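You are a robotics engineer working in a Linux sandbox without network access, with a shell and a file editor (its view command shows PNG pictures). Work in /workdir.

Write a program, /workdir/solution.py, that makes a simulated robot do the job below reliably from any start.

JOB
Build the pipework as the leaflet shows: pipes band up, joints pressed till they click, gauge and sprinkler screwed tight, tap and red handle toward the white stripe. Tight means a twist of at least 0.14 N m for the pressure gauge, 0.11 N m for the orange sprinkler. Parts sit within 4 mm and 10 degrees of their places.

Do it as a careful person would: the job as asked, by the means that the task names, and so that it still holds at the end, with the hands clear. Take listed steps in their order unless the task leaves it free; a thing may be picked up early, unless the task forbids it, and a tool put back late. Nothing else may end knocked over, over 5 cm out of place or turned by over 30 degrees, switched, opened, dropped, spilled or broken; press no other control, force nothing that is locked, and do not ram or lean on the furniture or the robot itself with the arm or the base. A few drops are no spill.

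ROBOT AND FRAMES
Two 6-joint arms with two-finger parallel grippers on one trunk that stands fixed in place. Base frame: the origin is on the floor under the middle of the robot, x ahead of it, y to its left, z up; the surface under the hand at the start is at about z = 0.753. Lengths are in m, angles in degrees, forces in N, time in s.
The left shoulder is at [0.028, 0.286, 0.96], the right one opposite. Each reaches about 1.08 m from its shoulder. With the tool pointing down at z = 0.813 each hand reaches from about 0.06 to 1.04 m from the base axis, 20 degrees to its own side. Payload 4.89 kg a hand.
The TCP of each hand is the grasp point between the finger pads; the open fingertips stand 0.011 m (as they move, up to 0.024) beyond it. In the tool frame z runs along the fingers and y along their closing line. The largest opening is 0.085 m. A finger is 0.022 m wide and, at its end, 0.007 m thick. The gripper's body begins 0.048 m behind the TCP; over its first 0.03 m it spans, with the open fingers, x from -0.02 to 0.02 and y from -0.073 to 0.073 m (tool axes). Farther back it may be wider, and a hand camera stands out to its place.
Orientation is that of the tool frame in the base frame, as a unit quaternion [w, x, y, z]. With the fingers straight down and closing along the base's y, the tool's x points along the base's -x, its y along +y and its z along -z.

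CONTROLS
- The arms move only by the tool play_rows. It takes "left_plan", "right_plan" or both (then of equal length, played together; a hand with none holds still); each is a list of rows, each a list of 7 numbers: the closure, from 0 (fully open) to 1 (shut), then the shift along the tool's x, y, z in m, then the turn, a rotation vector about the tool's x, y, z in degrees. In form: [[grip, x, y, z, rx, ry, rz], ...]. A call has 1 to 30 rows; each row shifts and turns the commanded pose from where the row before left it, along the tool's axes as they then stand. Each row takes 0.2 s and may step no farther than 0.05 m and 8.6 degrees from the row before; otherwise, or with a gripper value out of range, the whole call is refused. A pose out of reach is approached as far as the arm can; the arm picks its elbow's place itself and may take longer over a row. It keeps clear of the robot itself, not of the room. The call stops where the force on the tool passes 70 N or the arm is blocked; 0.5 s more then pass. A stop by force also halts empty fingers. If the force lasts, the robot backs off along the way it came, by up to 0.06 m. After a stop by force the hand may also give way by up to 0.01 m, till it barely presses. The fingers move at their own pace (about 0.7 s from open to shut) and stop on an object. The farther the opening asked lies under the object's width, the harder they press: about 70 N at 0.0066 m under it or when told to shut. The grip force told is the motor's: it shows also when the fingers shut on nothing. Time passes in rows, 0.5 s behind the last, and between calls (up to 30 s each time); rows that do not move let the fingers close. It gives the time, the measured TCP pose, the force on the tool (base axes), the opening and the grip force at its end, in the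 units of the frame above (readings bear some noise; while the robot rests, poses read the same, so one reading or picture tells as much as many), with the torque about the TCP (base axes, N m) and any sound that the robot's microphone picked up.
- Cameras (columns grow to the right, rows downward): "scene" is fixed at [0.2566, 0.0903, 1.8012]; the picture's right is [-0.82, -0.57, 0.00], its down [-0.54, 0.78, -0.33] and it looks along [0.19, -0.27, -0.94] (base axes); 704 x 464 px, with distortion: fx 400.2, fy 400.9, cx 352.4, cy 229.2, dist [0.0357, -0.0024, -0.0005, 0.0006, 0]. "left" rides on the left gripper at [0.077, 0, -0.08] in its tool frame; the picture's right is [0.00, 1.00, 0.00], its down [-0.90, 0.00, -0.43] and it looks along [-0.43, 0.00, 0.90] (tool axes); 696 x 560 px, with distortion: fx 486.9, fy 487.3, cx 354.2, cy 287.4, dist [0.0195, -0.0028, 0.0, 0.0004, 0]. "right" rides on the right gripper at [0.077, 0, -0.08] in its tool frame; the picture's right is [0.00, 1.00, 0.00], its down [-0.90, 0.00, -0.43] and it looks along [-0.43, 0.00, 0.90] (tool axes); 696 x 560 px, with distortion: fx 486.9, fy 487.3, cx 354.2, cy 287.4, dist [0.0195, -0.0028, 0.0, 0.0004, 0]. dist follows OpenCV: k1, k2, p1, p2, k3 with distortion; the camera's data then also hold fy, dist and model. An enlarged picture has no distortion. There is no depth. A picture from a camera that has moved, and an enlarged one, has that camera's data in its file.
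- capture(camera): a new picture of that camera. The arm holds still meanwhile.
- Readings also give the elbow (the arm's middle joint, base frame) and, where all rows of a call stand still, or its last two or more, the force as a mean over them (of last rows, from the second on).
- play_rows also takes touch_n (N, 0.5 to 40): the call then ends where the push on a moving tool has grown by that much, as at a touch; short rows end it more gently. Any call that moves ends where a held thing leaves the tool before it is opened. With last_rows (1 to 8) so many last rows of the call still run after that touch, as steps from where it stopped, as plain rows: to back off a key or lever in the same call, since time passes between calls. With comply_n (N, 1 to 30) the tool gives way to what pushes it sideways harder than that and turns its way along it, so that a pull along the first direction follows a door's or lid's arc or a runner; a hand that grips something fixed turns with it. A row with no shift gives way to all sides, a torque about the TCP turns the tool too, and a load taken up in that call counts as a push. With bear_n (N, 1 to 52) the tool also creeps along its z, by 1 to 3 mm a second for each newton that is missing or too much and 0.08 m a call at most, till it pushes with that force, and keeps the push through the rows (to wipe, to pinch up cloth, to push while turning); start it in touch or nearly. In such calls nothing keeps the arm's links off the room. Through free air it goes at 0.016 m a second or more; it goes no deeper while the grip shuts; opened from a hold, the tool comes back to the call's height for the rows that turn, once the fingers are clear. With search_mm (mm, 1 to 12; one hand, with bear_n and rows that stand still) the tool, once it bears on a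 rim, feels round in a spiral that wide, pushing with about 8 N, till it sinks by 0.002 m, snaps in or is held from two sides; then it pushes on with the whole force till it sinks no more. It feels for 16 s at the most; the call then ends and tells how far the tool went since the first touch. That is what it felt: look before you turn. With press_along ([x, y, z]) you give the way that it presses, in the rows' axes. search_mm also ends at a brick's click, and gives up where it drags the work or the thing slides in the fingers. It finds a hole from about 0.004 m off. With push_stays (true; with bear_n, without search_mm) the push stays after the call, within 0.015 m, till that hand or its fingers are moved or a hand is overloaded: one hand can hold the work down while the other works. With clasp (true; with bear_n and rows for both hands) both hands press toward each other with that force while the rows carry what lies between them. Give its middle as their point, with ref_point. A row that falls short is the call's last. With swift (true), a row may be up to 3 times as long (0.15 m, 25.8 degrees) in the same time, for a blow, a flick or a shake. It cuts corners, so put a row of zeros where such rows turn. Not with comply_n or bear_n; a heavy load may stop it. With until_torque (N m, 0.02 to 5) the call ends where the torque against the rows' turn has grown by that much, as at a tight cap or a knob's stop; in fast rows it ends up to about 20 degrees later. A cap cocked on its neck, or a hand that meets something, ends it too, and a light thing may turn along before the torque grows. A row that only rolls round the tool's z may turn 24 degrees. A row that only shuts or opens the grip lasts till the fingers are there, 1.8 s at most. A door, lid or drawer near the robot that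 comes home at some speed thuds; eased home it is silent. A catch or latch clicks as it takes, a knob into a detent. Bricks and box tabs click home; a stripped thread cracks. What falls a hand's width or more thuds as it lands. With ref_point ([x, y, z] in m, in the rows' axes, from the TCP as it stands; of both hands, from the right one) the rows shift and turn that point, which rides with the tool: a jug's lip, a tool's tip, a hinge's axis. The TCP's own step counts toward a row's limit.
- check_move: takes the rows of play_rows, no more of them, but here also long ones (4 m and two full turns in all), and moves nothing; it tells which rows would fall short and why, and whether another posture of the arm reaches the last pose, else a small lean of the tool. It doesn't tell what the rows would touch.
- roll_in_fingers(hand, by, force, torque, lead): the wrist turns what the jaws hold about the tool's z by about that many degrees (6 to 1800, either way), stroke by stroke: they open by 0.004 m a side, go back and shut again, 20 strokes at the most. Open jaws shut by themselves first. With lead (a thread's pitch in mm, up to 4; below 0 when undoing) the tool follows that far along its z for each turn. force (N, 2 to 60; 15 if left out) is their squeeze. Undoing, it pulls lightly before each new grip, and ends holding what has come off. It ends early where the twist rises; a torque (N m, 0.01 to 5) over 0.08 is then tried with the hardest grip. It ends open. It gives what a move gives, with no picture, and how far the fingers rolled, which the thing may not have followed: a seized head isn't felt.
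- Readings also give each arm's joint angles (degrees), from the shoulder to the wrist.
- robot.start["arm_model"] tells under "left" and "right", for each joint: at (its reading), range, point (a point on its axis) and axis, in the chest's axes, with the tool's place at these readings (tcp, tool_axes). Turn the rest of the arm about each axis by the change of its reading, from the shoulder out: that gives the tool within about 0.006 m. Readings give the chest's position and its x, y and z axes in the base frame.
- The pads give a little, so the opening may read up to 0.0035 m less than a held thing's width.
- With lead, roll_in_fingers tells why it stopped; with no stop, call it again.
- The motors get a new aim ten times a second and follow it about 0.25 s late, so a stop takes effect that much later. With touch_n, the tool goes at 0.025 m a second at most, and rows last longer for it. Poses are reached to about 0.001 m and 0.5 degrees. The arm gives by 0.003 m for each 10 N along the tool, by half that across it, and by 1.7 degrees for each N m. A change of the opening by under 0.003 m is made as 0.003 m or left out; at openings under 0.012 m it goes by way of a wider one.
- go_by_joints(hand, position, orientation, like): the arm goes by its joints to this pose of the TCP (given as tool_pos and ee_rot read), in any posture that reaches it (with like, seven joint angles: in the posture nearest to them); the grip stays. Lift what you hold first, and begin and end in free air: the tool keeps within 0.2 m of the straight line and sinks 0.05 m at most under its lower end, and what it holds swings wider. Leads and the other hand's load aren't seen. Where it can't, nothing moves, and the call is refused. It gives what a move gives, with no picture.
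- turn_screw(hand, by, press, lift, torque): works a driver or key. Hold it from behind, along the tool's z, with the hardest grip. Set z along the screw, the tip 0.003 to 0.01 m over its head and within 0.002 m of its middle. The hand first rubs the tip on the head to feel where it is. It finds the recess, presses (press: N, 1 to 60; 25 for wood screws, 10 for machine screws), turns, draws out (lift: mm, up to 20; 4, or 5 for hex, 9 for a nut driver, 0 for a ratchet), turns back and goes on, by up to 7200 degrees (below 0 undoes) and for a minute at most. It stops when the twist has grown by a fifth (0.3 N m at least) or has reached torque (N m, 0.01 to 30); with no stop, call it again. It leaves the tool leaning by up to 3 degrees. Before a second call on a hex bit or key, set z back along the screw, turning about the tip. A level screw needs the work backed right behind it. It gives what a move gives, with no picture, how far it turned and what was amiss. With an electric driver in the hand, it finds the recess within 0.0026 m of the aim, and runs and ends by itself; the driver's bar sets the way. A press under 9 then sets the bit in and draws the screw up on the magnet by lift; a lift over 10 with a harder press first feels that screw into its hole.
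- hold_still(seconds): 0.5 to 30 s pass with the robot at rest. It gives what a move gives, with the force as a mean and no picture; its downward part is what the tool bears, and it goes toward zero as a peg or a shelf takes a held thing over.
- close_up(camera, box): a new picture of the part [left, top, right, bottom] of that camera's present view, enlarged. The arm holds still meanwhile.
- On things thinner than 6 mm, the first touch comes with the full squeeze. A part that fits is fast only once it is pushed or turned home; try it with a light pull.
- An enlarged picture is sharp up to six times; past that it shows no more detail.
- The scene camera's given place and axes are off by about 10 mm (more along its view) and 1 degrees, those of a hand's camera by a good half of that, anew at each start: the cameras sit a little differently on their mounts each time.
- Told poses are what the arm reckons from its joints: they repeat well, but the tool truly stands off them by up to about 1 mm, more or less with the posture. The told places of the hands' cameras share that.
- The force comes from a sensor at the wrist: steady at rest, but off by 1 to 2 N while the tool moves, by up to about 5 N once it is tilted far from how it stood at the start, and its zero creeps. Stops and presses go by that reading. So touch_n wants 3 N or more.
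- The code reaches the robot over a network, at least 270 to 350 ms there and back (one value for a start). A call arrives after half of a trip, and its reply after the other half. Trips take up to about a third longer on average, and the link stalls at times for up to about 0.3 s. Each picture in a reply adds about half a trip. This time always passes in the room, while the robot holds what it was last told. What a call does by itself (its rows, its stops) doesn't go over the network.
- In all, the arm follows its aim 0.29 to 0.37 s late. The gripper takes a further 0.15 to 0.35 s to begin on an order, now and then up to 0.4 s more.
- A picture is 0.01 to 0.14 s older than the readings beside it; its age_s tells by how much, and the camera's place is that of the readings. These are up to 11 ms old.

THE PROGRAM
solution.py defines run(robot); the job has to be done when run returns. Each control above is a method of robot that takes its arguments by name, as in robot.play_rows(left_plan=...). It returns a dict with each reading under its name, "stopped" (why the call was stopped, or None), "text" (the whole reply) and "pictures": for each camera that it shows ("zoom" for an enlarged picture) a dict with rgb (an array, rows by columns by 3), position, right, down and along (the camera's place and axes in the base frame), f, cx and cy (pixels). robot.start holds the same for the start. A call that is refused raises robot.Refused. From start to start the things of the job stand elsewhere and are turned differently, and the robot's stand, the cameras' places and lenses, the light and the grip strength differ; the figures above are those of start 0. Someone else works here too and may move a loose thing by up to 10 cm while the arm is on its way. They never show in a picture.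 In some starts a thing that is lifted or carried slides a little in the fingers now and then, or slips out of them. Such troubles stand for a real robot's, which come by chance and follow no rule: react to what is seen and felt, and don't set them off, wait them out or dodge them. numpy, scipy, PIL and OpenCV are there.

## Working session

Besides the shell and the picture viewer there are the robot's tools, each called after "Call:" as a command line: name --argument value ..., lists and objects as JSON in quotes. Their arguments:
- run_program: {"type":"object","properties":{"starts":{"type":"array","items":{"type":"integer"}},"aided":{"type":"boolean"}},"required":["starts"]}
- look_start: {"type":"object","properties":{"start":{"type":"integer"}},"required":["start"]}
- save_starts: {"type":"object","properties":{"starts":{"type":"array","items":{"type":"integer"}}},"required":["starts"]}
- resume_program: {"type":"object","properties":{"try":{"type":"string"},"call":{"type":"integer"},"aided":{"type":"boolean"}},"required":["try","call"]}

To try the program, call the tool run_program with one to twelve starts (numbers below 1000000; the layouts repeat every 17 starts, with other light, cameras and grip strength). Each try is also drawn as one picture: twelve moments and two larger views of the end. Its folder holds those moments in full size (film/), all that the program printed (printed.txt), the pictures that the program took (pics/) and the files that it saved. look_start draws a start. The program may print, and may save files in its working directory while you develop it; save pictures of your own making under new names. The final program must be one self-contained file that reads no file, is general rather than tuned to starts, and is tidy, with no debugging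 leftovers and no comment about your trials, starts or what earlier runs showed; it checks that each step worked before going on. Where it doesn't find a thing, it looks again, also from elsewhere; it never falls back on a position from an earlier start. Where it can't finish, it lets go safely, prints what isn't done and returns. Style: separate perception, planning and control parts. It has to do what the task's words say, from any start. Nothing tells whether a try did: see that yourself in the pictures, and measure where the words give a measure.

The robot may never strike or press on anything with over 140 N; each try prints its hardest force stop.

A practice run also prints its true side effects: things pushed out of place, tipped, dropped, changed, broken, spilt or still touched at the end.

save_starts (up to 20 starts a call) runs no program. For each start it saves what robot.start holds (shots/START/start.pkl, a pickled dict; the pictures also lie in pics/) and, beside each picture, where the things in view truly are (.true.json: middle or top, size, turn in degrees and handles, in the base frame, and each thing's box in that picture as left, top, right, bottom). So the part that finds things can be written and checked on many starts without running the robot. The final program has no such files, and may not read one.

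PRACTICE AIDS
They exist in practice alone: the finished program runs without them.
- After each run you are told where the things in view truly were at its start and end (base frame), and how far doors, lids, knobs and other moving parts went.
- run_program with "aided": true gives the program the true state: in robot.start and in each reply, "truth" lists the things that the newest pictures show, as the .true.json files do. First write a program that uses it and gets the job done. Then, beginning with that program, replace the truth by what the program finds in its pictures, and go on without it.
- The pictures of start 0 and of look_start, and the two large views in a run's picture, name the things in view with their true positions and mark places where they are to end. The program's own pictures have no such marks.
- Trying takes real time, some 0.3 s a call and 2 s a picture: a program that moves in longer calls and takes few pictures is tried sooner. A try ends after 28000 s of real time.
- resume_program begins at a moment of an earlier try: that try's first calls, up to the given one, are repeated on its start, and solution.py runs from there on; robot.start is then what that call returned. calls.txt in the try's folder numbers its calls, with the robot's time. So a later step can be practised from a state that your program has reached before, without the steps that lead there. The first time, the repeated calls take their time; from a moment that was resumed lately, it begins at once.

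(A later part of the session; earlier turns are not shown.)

```bash
cd /workdir && cat src/00* src/10* src/20* src/25* 2>/dev/null
```

```text
import contextlib
import functools
import itertools
import re
from dataclasses import dataclass, replace

import cv2
import numpy as np
from scipy.spatial.transform import Rotation

# ======================================================================================
# Geometry
# ======================================================================================

MM = 0.001
X, Y, Z = np.eye(3)


def unit(v):
    v = np.asarray(v, float)
    return v / np.maximum(np.linalg.norm(v, axis=-1, keepdims=True), 1e-12)


def frame(rotation=None, position=(0, 0, 0)):
    pose = np.eye(4)
    if rotation is not None:
        pose[:3, :3] = rotation
    pose[:3, 3] = position
    return pose


def shift(v):
    return frame(None, v)


def turn(axis, degrees):
    return frame(cv2.Rodrigues(unit(axis) * np.radians(degrees))[0])


def turn_about(point, axis, degrees):
    return shift(point) @ turn(axis, degrees) @ shift(-np.asarray(point))


def inverse(pose):
    return frame(pose[:3, :3].T, -pose[:3, :3].T @ pose[:3, 3])


def apply(pose, points):
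    return np.asarray(points) @ pose[:3, :3].T + pose[:3, 3]


def angle_between(a, b):
    return float(np.degrees(np.arccos(np.clip(unit(a) @ unit(b), -1, 1))))


def swing(a, b):
    """The shortest turn that takes direction a to direction b."""
    axis = np.cross(unit(a), unit(b))
    if np.linalg.norm(axis) < 1e-9:
        axis = np.cross(a, X if abs(unit(a)[0]) < 0.9 else Y)
    return turn(axis, angle_between(a, b))


def rotation_vector(rotation):
    return Rotation.from_matrix(rotation[:3, :3]).as_rotvec(degrees=True)


def gap(a, b):
    """Distance and angle between two poses."""
    step = inverse(a) @ b
    return np.linalg.norm(step[:3, 3]), np.linalg.norm(rotation_vector(step))


def raised(pose, height):
    return shift(height * Z) @ pose


def flat(v):
    return np.asarray(v) * (1, 1, 0)


def heading(v):
    return float(np.degrees(np.arctan2(v[1], v[0])))


def wrap(degrees):
    return (degrees + 180) % 360 - 180


def spread(length, step):
    """Evenly spaced fractions that sample a length about every step."""
    count = max(1, int(round(length / step)))
    return (np.arange(count) + 0.5) / count


def ray_spans(origins, directions, low, high):
    """Where rays enter and leave an axis-aligned box."""
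    slope = 1 / np.where(np.abs(directions) < 1e-9, 1e-9, directions)
    a, b = (low - origins) * slope, (high - origins) * slope
    return np.maximum(np.minimum(a, b).max(1), 0), np.maximum(a, b).min(1)


class Solid:
    """A simple body with its own frame. Edges are rows of point, tangent and outward."""

    pose = np.eye(4)

    def to_local(self, points):
        return (points - self.pose[:3, 3]) @ self.pose[:3, :3]

    def to_parent(self, rows):
        rows = rows @ self.pose[:3, :3].T
        rows[:, 0] += self.pose[:3, 3]
        return rows


class Box(Solid):
    """A block given by its x, y and z ranges in mm."""

    def __init__(self, x, y, z, colour=None, pose=np.eye(4)):
        low, high = np.sort(np.array([x, y, z], float), axis=1).T * MM
        self.pose, self.half, self.colour = pose @ shift((low + high) / 2), (high - low) / 2, colour

    def corners(self):
        return apply(self.pose, self.half * list(itertools.product((-1, 1), repeat=3)))

    def lattice(self, step, margin=0.0):
        """Points all over the block, its edges included, when it is grown by a margin."""
        half = self.half + margin
        lines = [np.linspace(-1, 1, int(np.ceil(2 * size / step)) + 1) for size in half]
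        points = np.stack(np.meshgrid(*lines), -1).reshape(-1, 3)
        return apply(self.pose, half * points[np.abs(points).max(1) == 1])

    def distance(self, points):
        beyond = np.abs(self.to_local(points)) - self.half
        return np.linalg.norm(np.maximum(beyond, 0), axis=-1) + np.minimum(beyond.max(-1), 0)

    def hides(self, points, eye):
        start = self.to_local(points)
        enter, leave = ray_spans(start, self.to_local(eye) - start, -self.half, self.half)
        return enter < np.minimum(leave, 1)

    def edges(self, eye, step):
        eye, axes, rows = self.to_local(eye), np.eye(3), [np.zeros((0, 3, 3))]
        for along, a, b in ((0, 1, 2), (1, 0, 2), (2, 0, 1)):
            for sa, sb in itertools.product((-1, 1), repeat=2):
                facing = sa * eye[a] > self.half[a] or sb * eye[b] > self.half[b]
                sliver = self.half[along] < MM or (sb < 0 and self.half[b] < MM)
                if facing and not sliver:
                    outward = sa * axes[a] + sb * axes[b]
                    places = 2 * spread(2 * self.half[along], step)[:, None] - 1
                    points = (outward + places * axes[along]) * self.half
                    rows.append(np.stack(np.broadcast_arrays(points, axes[along], outward), 1))
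        return self.to_parent(np.concatenate(rows))

    def surface(self, step):
        axes, rows = np.eye(3), []
        for normal, a, b in ((0, 1, 2), (1, 0, 2), (2, 0, 1)):
            u, v = np.meshgrid(*[2 * spread(2 * self.half[k], step) - 1 for k in (a, b)])
            face = u.reshape(-1, 1) * axes[a] + v.reshape(-1, 1) * axes[b]
            for outward in (axes[normal], -axes[normal]):
                rows.append(np.stack(np.broadcast_arrays((face + outward) * self.half, outward), 1))
        rows = self.to_parent(np.concatenate(rows))
        return rows, [self.colour] * len(rows)


class Lathe(Solid):
    """A turned body. Its outline (radius, height in mm, and a colour where that changes)
    runs up the outside and back down the inside."""

    CELL, BORDER = 0.2 * MM, 12 * MM

    def __init__(self, outline, origin=(0, 0, 0), axis=Z):
        self.pose = shift(np.array(origin) * MM) @ swing(Z, axis)
        self.starts = np.array([vertex[:2] for vertex in outline], float) * MM
        self.ends = np.roll(self.starts, -1, axis=0)
        self.normals = unit(self.ends - self.starts) @ np.array([[0, -1], [1, 0]])
        self.colours = list(itertools.accumulate(
            (vertex[2] if len(vertex) > 2 else None for vertex in outline), lambda a, b: b or a))
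        radius, top = self.starts.max(0)
        self.low = np.array([-radius, -radius, self.starts[:, 1].min()])
        self.high = np.array([radius, radius, top])
        self.corner = np.array([0, self.low[2] - self.BORDER])
        size = ((np.array([radius, top]) + self.BORDER - self.corner) / self.CELL).astype(int)
        section = np.zeros(size[::-1], np.uint8)
        cv2.fillPoly(section, [np.round((self.starts - self.corner) / self.CELL).astype(int)], 1)
        self.field = self.CELL * (cv2.distanceTransform(1 - section, cv2.DIST_L2, 5)
                                  - cv2.distanceTransform(section, cv2.DIST_L2, 5))

    def local_distance(self, local):
        column = np.hypot(local[..., 0], local[..., 1]) / self.CELL + 0.5
        row = (local[..., 2] - self.corner[1]) / self.CELL + 0.5
        near_row = np.clip(row, 0, self.field.shape[0] - 1)
        near_column = np.minimum(column, self.field.shape[1] - 1)
        beyond = np.hypot(row - near_row, column - near_column) * self.CELL
        return self.field[near_row.astype(int), near_column.astype(int)] + beyond

    def distance(self, points):
        return self.local_distance(self.to_local(points))

    def hides(self, points, eye):
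        start = self.to_local(points)
        way = unit(self.to_local(eye) - start)
        enter, leave = ray_spans(start, way, self.low, self.high)
        hidden = enter < leave
        if hidden.any():
            span = (leave - enter)[hidden]
            reach = enter[hidden, None] + span[:, None] * spread(span.max(), 1.3 * MM)
            samples = start[hidden, None] + reach[..., None] * way[hidden, None]
            hidden[hidden] = (self.local_distance(samples) < -0.2 * MM).any(1)
        return hidden

    @staticmethod
    def ring(radius, step):
        angles = 2 * np.pi * spread(2 * np.pi * radius, step)
        return np.stack([np.cos(angles), np.sin(angles), 0 * angles], 1)

    def edges(self, eye, step):
        eye, rows = self.to_local(eye), [np.zeros((0, 3, 3))]
        for k in range(len(self.starts)):
            rows += self.crease(k, eye, step) + self.flanks(k, eye, step)
        return self.to_parent(np.concatenate(rows))

    def crease(self, k, eye, step):
        """The circle at one corner of the outline, where it can show as an edge."""
        (radius, height), before, after = self.starts[k], self.normals[k - 1], self.normals[k]
        if radius < MM:
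            return []
        radial = self.ring(radius, step)
        sight = np.stack([radial @ eye - radius, np.full(len(radial), eye[2] - height)], 1)
        sharp = before @ after < 0.5 or self.colours[k] != self.colours[k - 1]
        shows = (np.logical_or if sharp else np.logical_xor)(sight @ before > 0, sight @ after > 0)
        radial, outward = radial[shows], unit(before + after)
        return [np.stack([radius * radial + height * Z, radial[:, [1, 0, 2]] * (-1, 1, 0),
                          outward[0] * radial + outward[1] * Z], 1)]

    def flanks(self, k, eye, step):
        """The two silhouette lines of one outer band of the outline."""
        start, end, normal = self.starts[k], self.ends[k], self.normals[k]
        length = np.linalg.norm(end - start)
        if normal[0] < 0.3 or length < 0.6 * step:
            return []
        cosine = (normal @ start - normal[1] * eye[2]) / (normal[0] * np.hypot(*eye[:2]) + 1e-9)
        if abs(cosine) >= 1:
            return []
        line, rows = start + spread(length, step)[:, None] * (end - start), []
        for sign in (-1, 1):
            angle = np.arctan2(eye[1], eye[0]) + sign * np.arccos(cosine)
            plane = np.array([[np.cos(angle), np.sin(angle), 0], Z])
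            rows.append(np.stack(np.broadcast_arrays(line, (end - start) / length, normal), 1) @ plane)
        return rows

    def surface(self, step):
        rows, colours = [], []
        for start, end, normal, colour in zip(self.starts, self.ends, self.normals, self.colours):
            if max(start[0], end[0]) == 0:
                continue
            for fraction in spread(np.linalg.norm(end - start), step):
                radius, height = start + fraction * (end - start)
                radial = self.ring(radius, step)
                rows.append(np.stack([radius * radial + height * Z,
                                      normal[0] * radial + normal[1] * Z], 1))
                colours += [colour] * len(radial)
        return self.to_parent(np.concatenate(rows)), colours


class Shape:
    """A rigid thing made of solids, with points spread over its skin. Faint solids show no edges."""

    def __init__(self, *solids, faint=(), step=2.5 * MM):
        self.solids, self.distinct, self.step = solids + faint, solids, step
        skins = [solid.surface(step) for solid in self.solids]
        rows = np.concatenate([rows for rows, _ in skins])
        exposed = self.distance(rows[:, 0] + 0.5 * MM * rows[:, 1]) > 0
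        self.points, self.normals = rows[exposed, 0], rows[exposed, 1]
        self.colours = np.concatenate([colours for _, colours in skins])[exposed]
        self.hull = np.concatenate([self.points] + [solid.lattice(step) for solid in self.solids
                                                    if isinstance(solid, Box)])
        self.middle = (self.points.min(0) + self.points.max(0)) / 2
        self.radius = np.linalg.norm(self.points - self.middle, axis=1).max()
        self.height = self.points[:, 2].max()
        self.round = len(self.solids) == 1 and isinstance(solids[0], Lathe)

    def distance(self, points):
        return np.min([solid.distance(points) for solid in self.solids], axis=0)

    def hides(self, points, eye):
        return np.any([solid.hides(points, eye) for solid in self.solids], axis=0)

    def edges(self, eye, step):
        """The edges that can be seen from eye, all in the shape's frame."""
        rows = np.concatenate([solid.edges(eye, step) for solid in self.distinct])
        return rows[~self.hides(rows[:, 0] + 0.5 * MM * rows[:, 2], eye)]
# ======================================================================================
# The kit and the leaflet's plan (sizes in mm; a part's z is up as it is built in)
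# ======================================================================================

OUTLETS = (-112.5, -37.5, 37.5, 112.5)
OUTLET_HEIGHT = 62.6


def rod(radius, start, end, colour):
    way = np.subtract(end, start)
    length = np.linalg.norm(way)
    return Lathe([(0, 0, colour), (radius, 0), (radius, length), (0, length)], start, way)


def mouth(colour):
    """The bevelled lower end with which a fitting slips over a pipe."""
    return [(11, 2.3, "bevel"), (13.2, 0, colour), (14.5, 0)]


def dome(radius, height):
    return [(radius * a, height + radius * b) for a, b in ((1, 0), (0.866, 0.5), (0.5, 0.866), (0, 1))]


def header_shape():
    solids = [Box((-149.6, 149.6), (-54.7, 54.7), (3.4, 9.6), "blue"),
              Box((-146.4, 146.4), (-51.3, -32.7), (9.1, 9.9), "white")]
    for x in OUTLETS:
        solids += [rod(14.6, (x - 27, 0, 30), (x + 27, 0, 30), "grey"),
                   Lathe([(0, 30, "grey"), (14.6, 30), (14.6, OUTLET_HEIGHT), (11, OUTLET_HEIGHT, "bore"),
                          (11, 44.6), (0, 44.6)], (x, 0, 0))]
    return Shape(*solids, step=5 * MM)


def pipe_shape(length, band):
    return Shape(Lathe([(8.8, 0, "grey"), (10.8, 0.5), (10.8, length - 32, band),
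                        (10.8, length - 20, "grey"), (10.8, length - 0.5), (8.8, length, "bore")]))


HEADER = header_shape()
PIPE_BOARD = Shape(Box((-110, 110), (-90, 90), (0, 10.3), "wood"),
                   Box((-100, 100), (-80, 80), (10.3, 26.6), "wood"), step=6 * MM)
FITTINGS_BOARD = Shape(Box((-110, 110), (-120, 120), (0.5, 10.3), "wood"), step=6 * MM,
                       faint=(Box((-91, -49), (-26, 16), (10, 23.5), "wood"),
                              rod(10, (-70, 75, 10), (-70, 75, 28), "wood"),
                              rod(14.6, (65, 85, 10), (65, 85, 31), "wood"),
                              rod(10, (65, 85, 31), (65, 85, 47), "wood"),
                              rod(7, (65, 25, 10), (65, 25, 50), "wood")))
RISER = Shape(Lathe([(5.5, 0, "white"), (7.8, 0), (7.8, 62, "brass"), (7.8, 75), (5.8, 75, "bevel")]),
              step=2 * MM)
CAP = Shape(Lathe([*mouth("grey"), (14.5, 20.5), (10.5, 26), (0, 26, "bore"), (0, 18), (11, 18)]))
SOCKET = Shape(Lathe([*mouth("grey"), (14.5, 16), (15.4, 18), (15.4, 26.2), (13.7, 26.2, "brass"),
                      (13.7, 38), (11.7, 38, "bevel"), (10.5, 36), (10.5, 18, "bore")]))
REDUCER = Shape(Lathe([*mouth("white"), (14.5, 18.2), (11.5, 27.2), (11.5, 44), (9.2, 44, "bevel"),
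                       (8, 42, "bore"), (8, 22), (11, 18)]))
SPRINKLER = Shape(Lathe([(8, 0, "orange"), (14.6, 0), (14.6, 15.5), (7, 19.5), (4.4, 20), (4.4, 27.7),
                         (14, 33), (14, 33.6), (0, 36), (0, 12), (8, 12)]))
GAUGE = Shape(Lathe([(0, 0, "brass"), (10, 0), (10, 12), (13, 12), (13, 17, "black"), (21, 17.5),
                     (22.5, 20), (22.5, 38.2), (20.3, 39, "white"), (0, 39)]))
VALVE = Shape(Lathe([*mouth("white"), (14.5, 18.5), (18, 23), (18, 39), (14.5, 43.5), (14.5, 62),
                     (12.2, 62, "bevel"), (11, 60, "bore")]),
              rod(7.5, (0, -14, 31), (0, -27, 31), "white"),
              Box((-4.5, 4.5), (-36.2, -26.5), (6.2, 55.2), "red"))
TAP = Shape(Lathe([*mouth("grey"), *dome(14.5, 33), (0, 18, "bore"), (11, 18)]),
            Lathe([(0, -8, "grey"), (12, -4), (14.6, 0), (14.6, 25.8, "mint"), (14.6, 33.6), (11.5, 33.6),
                   (11.5, 45.3), (14.2, 50.3), (14.2, 70.2), (10.5, 76.5), (8.8, 76.5), *dome(8.8, 84)],
                  (0, 0, 33), -Y),
            Lathe([(0, 33, "mint"), (11.3, 33), (11.3, 52), (12.8, 54), (12.8, 57), (8.5, 57, "green"),
                   (8, 68), (0, 71)], (0, -60.5, 0)),
            Box((-3.8, 3.8), (-85, -36), (63.3, 72.1), "green"),
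            Lathe([(0, -8.8, "mint"), (4.4, -7.6), (7.6, -4.4), (8.8, 0), *dome(8.8, 12.2)],
                  (0, -84, 33), (0, -11, -5)),
            Lathe([(0, 0, "mint"), (7, 0), (8, 10), (9.8, 10), (9.8, 15), (8.8, 16), *dome(8.8, 28)],
                  (0, -105.5, -4.6), (0, 0.31, 1)), step=3 * MM)


def place(x, y, z):
    return shift(np.array([x, y, z]) * MM)


@dataclass(frozen=True, eq=False)
class Part:
    name: str
    shape: Shape
    board: str  # the board that it is stocked on
    holders: list  # where it may stand on that board
    base: str  # what it goes on
    rim: np.ndarray  # where its foot meets that base, in the base's frame
    tip_height: float  # where the fingertips end when it is taken from above
    waist: tuple  # where it is taken when it lies
    depth: float = 18  # how far it goes past the rim
    twist: float = 0  # the twist that makes it tight, in N m, if it is screwed on
    lean: float = 0  # how it tips about its x when it stands on level ground

    @property
    def seat(self):
        return self.rim @ place(0, 0, -self.depth)

    def at(self, pose):
        return Thing(self.name, self.shape, pose)


def pipe(band, length, base, rim):
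    return Part(f"{band} pipe", pipe_shape(length, band), "pipe board", PIPE_HOLES, base, rim,
                length - 30, (0, 0, length - 28))


def outlet(number):
    return place(OUTLETS[number], 0, OUTLET_HEIGHT)


FIXTURES = {"header": HEADER, "pipe board": PIPE_BOARD, "fittings board": FITTINGS_BOARD}
DECKS = {"header": 9.8 * MM, "pipe board": 26.8 * MM, "fittings board": 10.8 * MM}
PIPE_HOLES = [place(x, y, 11.3) for x in (-70, 0, 70) for y in (-50, 50)]

# The leaflet's steps. In the header's frame the stripe, the handle and the spout are all toward -y.
STEPS = [
    [pipe("red", 80, "header", outlet(0)), pipe("blue", 70, "header", outlet(1)),
     pipe("green", 110, "header", outlet(2)), pipe("black", 95, "header", outlet(3))],
    [Part("valve", VALVE, "fittings board", [place(-70, 75, 13)], "red pipe", place(0, 0, 80), 45, (0, 0, 31)),
     Part("socket", SOCKET, "fittings board", [], "blue pipe", place(0, 0, 70), 8, (0, 0, 18)),
     Part("reducer", REDUCER, "fittings board", [], "green pipe", place(0, 0, 110), 27, (0, 0, 14.5)),
     Part("cap", CAP, "fittings board", [place(-70, -80, 11.3)], "black pipe", place(0, 0, 95), 4, (0, 0, 14))],
    [Part("gauge", GAUGE, "fittings board", [place(-70, -5, 12)], "socket", place(0, 0, 38), 18, (0, 0, 27),
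          depth=12.4, twist=0.14)],
    [pipe("yellow", 60, "valve", place(0, 0, 62)),
     Part("riser", RISER, "pipe board", PIPE_HOLES, "reducer", place(0, 0, 44), 45, (0, 0, 47), depth=16)],
    [Part("sprinkler", SPRINKLER, "fittings board", [], "riser", place(0, 0, 75), 3, (0, 0, 14.5),
          depth=11, twist=0.11)],
    [Part("tap", TAP, "fittings board", [place(65, 85.3, 31.6)], "yellow pipe", place(0, 0, 60), 8,
          (0, -60.5, 66), lean=-3.4)],
]
PARTS = [part for step in STEPS for part in step]
# ======================================================================================
# The robot's body
# ======================================================================================

FULL_OPENING = 85 * MM
ROLL_LIMIT = 173
ARM_RADIUS = 0.075
CAMERA_PLACE = np.array([0.077, 0, -0.08])
CAMERA_SIGHT = unit([-0.43, 0, 0.903])
CAMERA_PITCH = angle_between(CAMERA_SIGHT, Z)


def pointing_down(yaw, pitch=0.0):
    """A tool orientation; at yaw 0 the camera is on the robot's side of the fingers."""
    return turn(Z, yaw) @ turn(Y, 180 + pitch)


def looking_at(target, distance, yaw, pitch=CAMERA_PITCH):
    """The tool pose from which the hand's camera faces a target; by default from straight above."""
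    rotation = pointing_down(yaw, pitch)
    return shift(target - apply(rotation, CAMERA_PLACE + distance * CAMERA_SIGHT)) @ rotation


def fingertip_reach(opening):
    """How far the fingertips stand beyond the TCP; they swing on links as they close."""
    return np.sqrt(0.057 ** 2 - (opening / 2 - 0.0045) ** 2) - 0.032


@functools.cache
def pad_solids(opening_mm):
    inner, tip = opening_mm / 2, fingertip_reach(opening_mm * MM) / MM
    return [Box((-11, 11), (side * inner, side * (inner + 7.2)), (tip - 37.5, tip)) for side in (-1, 1)]


@functools.cache
def hand_solids(opening_mm):
    """Pads, linkage, palm, camera and wrist as blocks in the tool frame."""
    inner, tip = opening_mm / 2, fingertip_reach(opening_mm * MM) / MM
    solids = list(pad_solids(opening_mm))
    for side in (-1, 1):
        solids += [Box((-8, 8), (side * (inner + 5), side * (inner + 14)), (tip - 45, tip - 7)),
                   Box((-16, 16), (side * (inner + 1), side * (inner + 16)), (tip - 56, tip - 38)),
                   Box((-14, 14), (side * (inner + 16), side * (inner + 33)), (tip - 62, tip - 46)),
                   Box((-19, 19), (side * 0.7 * inner, side * (0.6 * inner + 49)), (-55, tip - 56))]
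    span = 66 + 0.2 * inner
    return solids + [Box((-20, 20), (-span, span), (-100, -48)),
                     Box((-54, 40), (-40, 40), (-170, -84)),
                     Box((40, 99), (-16, 16), (-125, -76)),
                     Box((-44, 44), (-44, 44), (-300, -170))]


@functools.cache
def hand_hull(opening_mm):
    """Points around the hand; all but the pads get some room to spare."""
    solids = hand_solids(opening_mm)
    return np.concatenate([solid.lattice(4 * MM) for solid in solids[:2]]
                          + [solid.lattice(7 * MM, 1.5 * MM) for solid in solids[2:10]]
                          + [solid.lattice(10 * MM, 4 * MM) for solid in solids[10:13]]
                          + [solid.lattice(18 * MM, 6 * MM) for solid in solids[13:]])


class Linkage:
    """Where an arm's joints lie for a tool pose, with the elbow up and the wrist outward."""

    def __init__(self, model, chest):
        _, shoulder, _, elbow, wrist, knuckle, _ = np.array(model["point"]) + chest
        across = np.array(model["axis"][1])
        self.root = np.array(model["point"][0]) + chest
        self.upper = np.linalg.norm(elbow - self.root)
        self.fore = np.linalg.norm(wrist - elbow)
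        self.offset = (knuckle - wrist) @ across
        to_tool = np.array(model["tcp"]) + chest - knuckle
        self.outward = abs(to_tool @ model["axis"][5])
        self.stem = abs(to_tool @ model["axis"][6])

    def plane(self, position, direction):
        """The hand's root, the arm's forward and sideways directions, and the wrist's axis."""
        hub = position - self.stem * direction
        away = hub - self.root
        lean = np.arcsin(np.clip(self.offset / np.hypot(*away[:2]), -1, 1))
        forward, aside, _ = turn(Z, heading(away) - np.degrees(lean))[:3, :3].T
        return hub, forward, aside, unit(np.cross(direction, aside))

    def roll(self, pose):
        """The last joint's angle."""
        axis = self.plane(pose[:3, 3], pose[:3, 2])[3]
        return float(np.degrees(np.arctan2(axis @ pose[:3, 1], -axis @ pose[:3, 0])))

    def pose(self, position, direction, roll):
        back = -self.plane(position, direction)[3]
        return frame(np.c_[back, np.cross(direction, back), direction], position) @ turn(Z, roll)

    def chain(self, pose):
        """Points along the arm from the elbow to the hand, or None outside the comfortable range."""
        hub, forward, aside, axis = self.plane(pose[:3, 3], pose[:3, 2])
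        knuckle = hub - self.outward * axis
        wrist = knuckle - self.offset * aside
        out, up = (wrist - self.root) @ forward, wrist[2] - self.root[2]
        span = np.hypot(out, up)
        if (out < 0.16 or span > self.upper + self.fore - 0.012
                or abs(pose[:3, 2] @ aside) > 0.88 or abs(self.roll(pose)) > ROLL_LIMIT):
            return None
        rise = np.arctan2(up, out) + np.arccos(
            (self.upper ** 2 + span ** 2 - self.fore ** 2) / (2 * self.upper * span))
        elbow = self.root + self.upper * (np.cos(rise) * forward + np.sin(rise) * Z)
        return np.concatenate([np.linspace(elbow, wrist, 9), np.linspace(wrist, knuckle, 4),
                               np.linspace(knuckle, hub, 3)])

    def reaches(self, position):
        return self.chain(self.pose(position, -Z, 0)) is not None

    def between(self, start, end, fractions):
        """Poses on a straight path that keeps the last joint off its ends."""
        rolls = self.roll(start), self.roll(end)
        return [self.pose(start[:3, 3] + f * (end[:3, 3] - start[:3, 3]),
                          unit(start[:3, 2] + f * (end[:3, 2] - start[:3, 2])),
                          rolls[0] + f * (rolls[1] - rolls[0])) for f in fractions]
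```

```bash
cd /workdir && cat src/30* src/35*
```

```text
# ======================================================================================
# Perception: pictures, and fitting shapes to their edges
# ======================================================================================


@dataclass(eq=False)
class Thing:
    name: str
    shape: Shape
    pose: np.ndarray

    @property
    def middle(self):
        return apply(self.pose, self.shape.middle)

    @property
    def axis(self):
        return self.pose[:3, 2]

    @property
    def points(self):
        return apply(self.pose, self.shape.points)

    def at(self, pose):
        return Thing(self.name, self.shape, pose)

    def distance(self, points):
        return self.shape.distance(apply(inverse(self.pose), points))

    def hides(self, points, eye):
        way = unit(points - eye)
        to_middle = self.middle - eye
        hidden = to_middle @ to_middle - (way @ to_middle) ** 2 < (self.shape.radius + 3 * MM) ** 2
        if hidden.any():
            back = inverse(self.pose)
            hidden[hidden] = self.shape.hides(apply(back, points[hidden]), apply(back, eye))
        return hidden


class Mount:
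    """How a camera truly sits, relative to its told place, and how it shows the table's colour."""

    def __init__(self):
        self.error, self.table_hue = np.eye(4), np.array([0, -0.09, 5.0], np.float32)

    def balance(self, views):
        """Take the commonest pale colour in the middle of the views as the table's."""
        hues = np.concatenate([hue_of(view.tone[200:420:4, ::4].reshape(-1, 3)) for view in views])
        for width in (0.17, 0.1, 0.05):
            near = np.linalg.norm((hues - self.table_hue) / (width, width, 0.8), axis=1) < 1
            if near.any():
                self.table_hue = np.median(hues[near], axis=0)


class View:
    """One picture with its camera model, and the hand that was in front of it."""

    def __init__(self, picture, mount, tool, opening):
        axes = np.array([picture["right"], picture["down"], picture["along"]], float).T
        self.told = frame(Rotation.from_matrix(axes).as_matrix(), picture["position"])
        self.mount, self.tool, self.opening_mm = mount, tool, round(opening / MM, 1)
        self.lens = np.array([[picture["f"], 0, picture["cx"]],
                              [0, picture.get("fy", picture["f"]), picture["cy"]], [0, 0, 1]])
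        self.focal = np.diag(self.lens)[:2]
        raw = np.ascontiguousarray(picture["rgb"], np.uint8)
        self.size = np.array(raw.shape[1::-1])
        straight, _ = cv2.initUndistortRectifyMap(self.lens, np.array(picture.get("dist", [0.0] * 5), float),
                                                  None, self.lens, raw.shape[1::-1], cv2.CV_32FC2)
        rgb = cv2.remap(raw, straight, None, cv2.INTER_CUBIC, borderMode=cv2.BORDER_REPLICATE)
        self.tone = np.log(cv2.GaussianBlur(rgb.astype(np.float32), (0, 0), 0.7) + 40)

    @property
    def pose(self):
        return self.told @ self.mount.error

    @property
    def eye(self):
        return self.pose[:3, 3]

    def project(self, points):
        seen = apply(inverse(self.pose), points) @ self.lens.T
        return seen[..., :2] / np.maximum(seen[..., 2:], 1e-3)

    def contains(self, pixels, border=7):
        return ((pixels > border) & (pixels < self.size - 1 - border)).all(-1)

    def sees(self, points, others):
        seen = self.contains(self.project(points))
        for other in others:
            seen[seen] = ~other.hides(points[seen], self.eye)
        points, eye = apply(inverse(self.tool), points), apply(inverse(self.tool), self.eye)
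        for solid in hand_solids(self.opening_mm)[:10]:
            seen[seen] = ~solid.hides(points[seen], eye)
        return seen

    def outline(self, thing, others, step=None):
        """The visible edge points of a thing and their tangents, in the thing's frame."""
        rows = thing.shape.edges(apply(inverse(thing.pose), self.eye), step or 0.7 * thing.shape.step)
        return rows[self.sees(apply(thing.pose, rows[:, 0] + 0.5 * MM * rows[:, 2]), others), :2]

    def across(self, points, tangents):
        """Pixels of edge points, and the picture directions across those edges."""
        pixels = self.project(points)
        along = unit(self.project(points + 0.5 * MM * tangents) - pixels)
        return pixels, along[:, ::-1] * (1, -1)

    def nearest_edges(self, pixels, normals, reach):
        """How far along each normal the likeliest edge lies, and how clear it is (0 to 1)."""
        taps = np.arange(-np.ceil(reach) - 2, np.ceil(reach) + 3)
        line = pixels[:, None] + taps[:, None] * normals[:, None]
        aside = (normals[:, ::-1] * (1.5, -1.5))[:, None]
        left, middle, right = (sample(self.tone, line + k * aside) for k in (-1, 0, 1))
        profile = (left + middle + right) / 3
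        slope = np.linalg.norm(profile[:, 2:] - profile[:, :-2], axis=2)
        before, here, after = slope[:, :-2], slope[:, 1:-1], slope[:, 2:]
        askew = np.linalg.norm(right - left, axis=2)[:, 2:-2]
        clarity = here ** 2 / (here ** 2 + 2 * askew ** 2 + 0.06 ** 2) * (here >= before) * (here > after)
        offsets = taps[2:-2] + 0.5 * (after - before) / np.maximum(2 * here - before - after, 1e-6)
        best = np.argmax(clarity * np.exp(-(taps[2:-2] / reach) ** 2), 1)[:, None]
        return np.take_along_axis(offsets, best, 1)[:, 0], np.take_along_axis(clarity, best, 1)[:, 0]


def sample(image, pixels):
    """Picture values at a (rows, columns, 2) array of pixel places."""
    return cv2.remap(image, np.asarray(pixels, np.float32), None, cv2.INTER_LINEAR,
                     borderMode=cv2.BORDER_REPLICATE)


def hue_of(tones):
    """Logarithms of red to green, of blue to green, and of the brightness."""
    levels = np.log(np.exp(tones) - 32)
    return np.c_[levels[:, ::2] - levels[:, 1:2], levels.max(1)]


def edge_equations(view, thing, outline, reach, guide=None):
    """Linear equations that tie a small move of the thing, or of the camera, to the edges that
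    the view shows. A guide, the thing's pose in the camera's frame, stands in for those edges."""
    points = apply(thing.pose, outline[:, 0])
    pixels, normals = view.across(points, outline[:, 1] @ thing.pose[:3, :3].T)
    seen = apply(inverse(view.pose), points)
    reach = float(np.clip(reach * view.focal[0] / np.median(seen[:, 2]), 1.5, 30))
    offsets, clarity = view.nearest_edges(pixels, normals, reach)
    if guide is not None:
        offsets = ((view.project(apply(view.pose @ guide, outline[:, 0])) - pixels) * normals).sum(1)
        clarity = np.ones_like(clarity)
    pull = normals * view.focal / seen[:, 2:]
    pull = np.c_[pull, -(pull * seen[:, :2]).sum(1) / seen[:, 2]]
    of_camera = -np.c_[pull, np.cross(seen, pull)]
    pull = pull @ view.pose[:3, :3].T
    of_thing = np.c_[pull, np.cross(points - thing.middle, pull)]
    return of_thing, of_camera, np.clip(offsets, -60, 60), clarity, np.full(len(points), 0.4 * reach)


def solve_robustly(jacobian, offsets, clarity, scale, stiffness, drift):
    """A step that explains the offsets, discounting outliers and held back by a prior."""
    step = np.zeros(jacobian.shape[1])
    for tightness in (0.6, 1.0, 1.5):
        weights = clarity / (1 + (tightness * (offsets - jacobian @ step) / scale) ** 2)
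        weighted = jacobian.T * weights
        step = np.linalg.solve(weighted @ jacobian + stiffness, weighted @ offsets - stiffness @ drift)
    return step


def nudge(step, centre):
    return shift(centre + step[:3]) @ frame(cv2.Rodrigues(step[3:])[0]) @ shift(-centre)


def leeway(across, height, tilt, spin):
    """Prior stiffness of a pose that may be off by so many mm and degrees."""
    return np.diag(np.r_[np.array([across, across, height]) * MM, np.radians([tilt, tilt, spin])] ** -2)


FREE, STANDING = leeway(4, 4, 8, 8), leeway(4, 4, 0.001, 8)
WIDE, COARSE, FINE = (9, 8, 7, 6, 5, 5, 4, 4, 3, 3, 2, 1), (5, 4, 3, 2.5, 2, 1.5, 1, 1), (2, 1.5, 1, 0.7, 0.7)


def fit(thing, views, others=(), stiffness=FREE, reaches=COARSE):
    """The thing, moved so that its edges lie on those in the views."""
    first = thing
    for round_, reach in enumerate(reaches):
        if round_ % 2 == 0:
            outlines = [(view, view.outline(thing, others)) for view in views]
        terms = [edge_equations(view, thing, outline, reach * MM)
                 for view, outline in outlines if len(outline) > 5]
        if not terms:
            break
        jacobian, _, *measured = (np.concatenate(column) for column in zip(*terms))
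        drift = np.r_[thing.middle - first.middle, np.radians(rotation_vector(thing.pose @ inverse(first.pose)))]
        step = solve_robustly(jacobian, *measured, stiffness, drift)
        if thing.shape.round:
            step[3:] -= (step[3:] @ thing.axis) * thing.axis
        thing = thing.at(nudge(step, thing.middle) @ thing.pose)
    return thing
# ======================================================================================
# Perception: searching pictures for a shape, and judging what was found
# ======================================================================================

# Logarithms of red to green, blue to green and brightness, each relative to the table top.
HUES = {"grey": (-0.04, 0.08, -0.3), "white": (-0.01, 0.05, 0.05), "black": (0, 0.02, -1.15),
        "bore": (-0.03, 0.04, -1.2), "wood": (0.14, -0.2, -0.4), "brass": (0.22, -0.55, -0.55),
        "orange": (0.66, -0.75, -0.05), "red": (1.0, -0.06, -0.35), "yellow": (0.16, -1.0, -0.5),
        "green": (-0.65, -0.36, -0.4), "mint": (-0.34, -0.19, -0.2), "blue": (-0.4, 0.48, -0.4)}
DIRECTIONS = 8


def likeness(colour, hues):
    """How well picture hues match a colour, 0 to 1."""
    expected = np.array(HUES[colour], np.float32)
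    width = (0.15 if colour in ("bore", "black") else 0.05) + 0.27 * np.hypot(*expected[:2])
    return np.exp(-0.5 * (((hues - expected) / np.float32([width, width, 0.55])) ** 2).sum(-1))


def agreement(thing, views, others=()):
    """How well the views bear out a thing's edges and colours (0 to 1); None if it is out of sight."""
    edges, colours, hues = [], [], []
    points, normals = thing.points, thing.shape.normals @ thing.pose[:3, :3].T
    for view in views:
        outline = view.outline(thing, others)
        facing = np.flatnonzero((unit(view.eye - points) * normals).sum(1) > 0.25)
        facing = facing[view.sees(points[facing] + MM * normals[facing], [thing, *others])]
        if len(outline) > 12 and len(facing) > 12:
            _, _, offsets, clarity, scale = edge_equations(view, thing, outline, 1.5 * MM)
            edges.append(clarity * np.exp(-(0.7 * offsets / scale) ** 2))
            colours.append(thing.shape.colours[facing])
            hues.append(hue_of(sample(view.tone, view.project(points[facing])[None])[0]) - view.mount.table_hue)
    if sum(map(len, edges)) < 40:
        return None
    colours, hues = np.concatenate(colours), np.concatenate(hues)
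    matches = [likeness(colour, hues[colours == colour]).mean()
               for colour in HUES if (colours == colour).sum() > 8] or [0.5]
    return float(np.concatenate(edges).mean() * np.sqrt(np.sqrt(np.mean(matches) * min(matches))))


@functools.cache
def sketch(shape, azimuth, elevation):
    """A few of the edges, and of the skin points of each colour, that show from one direction."""
    eye = shape.middle + 0.35 * (turn(Z, azimuth) @ turn(Y, -elevation))[:3, 0]
    shuffled = np.random.default_rng(0).permutation
    facing = shuffled(np.flatnonzero((unit(eye - shape.points) * shape.normals).sum(1) > 0.3))[:400]
    facing = facing[~shape.hides(shape.points[facing] + MM * shape.normals[facing], eye)]
    skin = {colour: shape.points[facing[shape.colours[facing] == colour][:14]] for colour in HUES}
    return (shuffled(shape.edges(eye, 1.4 * shape.step))[:70],
            {colour: points for colour, points in skin.items() if len(points) > 5})


class Overhead:
    """A view redrawn as a map of a level plane, with its edges split by direction."""

    def __init__(self, view, low, high, level, cell):
        self.eye, self.low, self.level, self.cell = view.eye, low[:2], level, cell
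        x, y = np.meshgrid(np.arange(low[0], high[0], cell), np.arange(low[1], high[1], cell))
        pixels = view.project(np.dstack([x, y, np.full_like(x, level)]))
        blur = 0.4 * cell * view.focal[0] / (view.eye[2] - level)
        tone = sample(cv2.GaussianBlur(view.tone, (0, 0), blur), pixels)
        fingers = np.zeros(view.size[::-1], np.uint8)
        for solid in hand_solids(view.opening_mm)[:10]:
            corners = view.project(apply(view.tool, solid.corners())).astype(np.int32)
            cv2.fillConvexPoly(fingers, cv2.convexHull(corners), 1)
        self.unseen = (~view.contains(pixels, 2) | (sample(fingers, pixels) > 0)).ravel()
        self.width, self.hue, self.colours = x.shape[1], hue_of(tone.reshape(-1, 3)) - view.mount.table_hue, {}
        dy, dx = (slope.reshape(-1, 3) for slope in np.gradient(tone, axis=(0, 1)))
        xx, xy, yy = (dx * dx).sum(1), (dx * dy).sum(1), (dy * dy).sum(1)
        angles = np.arange(DIRECTIONS, dtype=np.float32)[:, None] * np.pi / DIRECTIONS
        along = np.cos(angles) ** 2 * xx + np.sin(2 * angles) * xy + np.sin(angles) ** 2 * yy
        self.edges = (xx + yy - along) / (xx + yy + 3 * along + 0.05 ** 2)
        self.edges[:, self.unseen] = 0.3

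    def places(self, points):
        drop = (self.eye[2] - self.level) / np.maximum(self.eye[2] - points[..., 2:], MM)
        return (self.eye[:2] + (points[..., :2] - self.eye[:2]) * drop - self.low) / self.cell

    def index(self, places):
        return np.round(places).astype(np.int32) @ np.int32([1, self.width])

    def colour(self, name):
        if name not in self.colours:
            self.colours[name] = np.where(self.unseen, np.float32(0.4), likeness(name, self.hue))
        return self.colours[name]

    def match(self, shape, pose, middles):
        """How well the shape, turned as in pose, matches with its middle at each of some nearby places."""
        sight = apply(inverse(pose), self.eye) - shape.middle
        azimuth, elevation = heading(sight), 90 - angle_between(sight, Z)
        centre = self.places(apply(pose, shape.middle))
        if shape.round:
            pose, azimuth = pose @ turn(Z, azimuth), 0
        edges, skin = sketch(shape, 20 * round(azimuth / 20), 6 * round(elevation / 6))
        starts = self.index(self.places(middles))[:, None]
        places = self.places(apply(pose, edges[:, 0]))
        along = self.places(apply(pose, edges[:, 0] + MM * edges[:, 1])) - places
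        layers = np.round(np.arctan2(along[:, 1], along[:, 0]) * DIRECTIONS / np.pi).astype(int) % DIRECTIONS
        outline = self.edges.take(starts + self.index(places - centre) + layers * len(self.hue), mode="clip")
        matches = [self.colour(name).take(starts + self.index(self.places(apply(pose, points)) - centre),
                                          mode="clip").mean(1) for name, points in skin.items()]
        return outline.mean(1) * np.sqrt(np.mean(matches, axis=0))


def scan(thing, turns, spots, views, others=(), count=1):
    """The likeliest few poses of a thing that rests, turned in one of some ways, on one of the spots."""
    shape = thing.shape
    heights = [-apply(rotation, shape.points - shape.middle)[:, 2].min() for rotation in turns]
    margin, level = 1.5 * shape.radius + 0.03, np.median(spots[:, 2]) + np.median(heights)
    maps = [Overhead(view, spots.min(0) - margin, spots.max(0) + margin, level, grain(shape) / 2) for view in views]
    seen = np.array([view.sees(spots + np.median(heights) * Z, others) for view in views])
    tile_size = (45 * grain(shape), 45 * grain(shape), 5 * MM)
    tiles = np.unique((spots - spots.min(0)) // tile_size, axis=0, return_inverse=True)[1].ravel()
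    scores = np.zeros((len(turns), len(spots)))
    for tile in range(tiles.max() + 1):
        for overhead, visible in zip(maps, seen):
            here = np.flatnonzero((tiles == tile) & visible)
            for k, (rotation, height) in enumerate(zip(turns, heights) if len(here) else ()):
                middles = spots[here] + height * Z
                pose = shift(middles.mean(0)) @ rotation @ shift(-shape.middle)
                scores[k, here] += overhead.match(shape, pose, middles)
    scores /= seen.sum(0) + 0.3
    found, axes = [], np.array([rotation[:3, 2] for rotation in turns])
    for _ in range(count):
        k, spot = np.unravel_index(scores.argmax(), scores.shape)
        found.append(thing.at(shift(spots[spot] + heights[k] * Z) @ turns[k] @ shift(-shape.middle)))
        alike = axes @ axes[k] > 0.75 if shape.round else [gap(turns[k], other)[1] < 40 for other in turns]
        scores[np.ix_(alike, np.linalg.norm(spots - spots[spot], axis=1) < 0.7 * shape.radius)] = 0
    return found


def grain(shape):
    """How finely a search for the shape has to step."""
    return max(3 * MM, shape.radius / 22)


def spins(shape, rotation=np.eye(4)):
    """A rotation turned about the vertical in steps fine enough for a search."""
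    lever = shape.radius * (np.hypot(*rotation[:2, 2]) if shape.round else 1)
    return [turn(Z, 360 * f) @ rotation for f in spread(2 * np.pi * lever, 2.7 * grain(shape))]


def resting_turns(shape):
    """The ways in which a part may stand, lean or lie."""
    if shape.round:
        leans = [turn(X, tilt) for tilt in ((0, 22, 70, 93, 112, 160, 180) if shape.height < 0.05 else (0, 90))]
    else:
        leans = [np.eye(4)] + [turn(X, 90) @ turn(Z, roll) for roll in (-115, -90, -65, 65, 90, 115, 180)]
    return [rotation for lean in leans for rotation in spins(shape, lean)]


def grid(centre, reach, step):
    """Points on a level rectangle about a centre."""
    x, y = np.meshgrid(*[np.arange(-half, half + step / 2, step) for half in np.broadcast_to(reach, 2)])
    return centre + np.c_[x.ravel(), y.ravel(), np.zeros(x.size)]


def best_of(things, views, others=()):
    """How well the views bear out the best of several guesses, and that guess."""
    scored = [(agreement(thing, views, others) or 0.0, thing) for thing in things]
    return max(scored, key=lambda entry: entry[0], default=(0.0, None))


def sight(thing, view):
    """Where a roughly known level thing seems to be in one view of a camera that is not yet calibrated."""
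    turns = [turn(Z, angle) @ frame(thing.pose[:3, :3]) for angle in (-4, -2, 0, 2, 4)]
    spots = [grid(thing.pose[:3, 3] + rise * MM * Z, 0.04, 3 * MM) for rise in range(-27, 28, 9)]
    return fit(scan(thing, turns, np.concatenate(spots), [view])[0], [view], (), STANDING / 10, WIDE)


def find_table_edge(views, centre, outward):
    """The clearest long line on the table's level that lies outward of a centre: a point and its normal."""
    maps = [Overhead(view, centre - 0.7, centre + 0.7, centre[2], 4 * MM) for view in views]
    distances, along, lines = np.arange(0.2, 0.5, 3 * MM), np.linspace(-0.18, 0.3, 60), []
    for angle in np.arange(-14, 14, 0.7):
        normal, tangent, _ = turn(Z, heading(outward) + angle)[:3, :3].T
        points = centre + distances[:, None, None] * normal + along[:, None] * tangent
        layer = round(heading(tangent) * DIRECTIONS / 180) % DIRECTIONS
        cells = maps[0].index(maps[0].places(points))
        seen = np.array([~overhead.unseen[cells] for overhead in maps])
        clarity = np.array([overhead.edges[layer][cells] for overhead in maps])
        scores = (clarity * seen).sum((0, 2)) / (seen.sum((0, 2)) + 25)
        lines.append((scores.max(), centre + distances[scores.argmax()] * normal, normal))
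    return max(lines, key=lambda line: line[0])


def calibrate(things, views):
    """Fit roughly known level things together with the mount of the camera that took the views."""
    mount, count = views[0].mount, len(things)
    stiffness = np.diag(np.r_[np.tile(np.diag(STANDING) / 10, count), np.diag(leeway(4, 8, 0.4, 0.4))])
    sightings = []
    for (k, thing), view in itertools.product(enumerate(things), views):
        if view.sees(thing.points[::20], ()).mean() > 0.6:
            sightings.append((k, view, inverse(view.pose) @ sight(thing, view).pose))
    for round_, reach in enumerate((20, 10, 6, 4, 3, 2, 1.5, 1, 1, 1, 1, 1)):
        if round_ % 3 == 0:
            outlines = [view.outline(things[k], ()) for k, view, _ in sightings]
        terms = []
        for (k, view, guide), outline in zip(sightings, outlines):
            of_thing, of_camera, *measured = edge_equations(view, things[k], outline, reach * MM,
                                                            guide if round_ < 3 else None)
            terms.append((np.c_[np.kron(np.eye(count)[k], of_thing), of_camera], *measured))
        drift = np.r_[np.zeros(6 * count), mount.error[:3, 3], np.radians(rotation_vector(mount.error))]
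        step = solve_robustly(*(np.concatenate(column) for column in zip(*terms)), stiffness, drift)
        things = [thing.at(nudge(own, thing.middle) @ thing.pose) for thing, own in zip(things, step.reshape(-1, 6))]
        mount.error = mount.error @ nudge(step[-6:], np.zeros(3))
    return things
```

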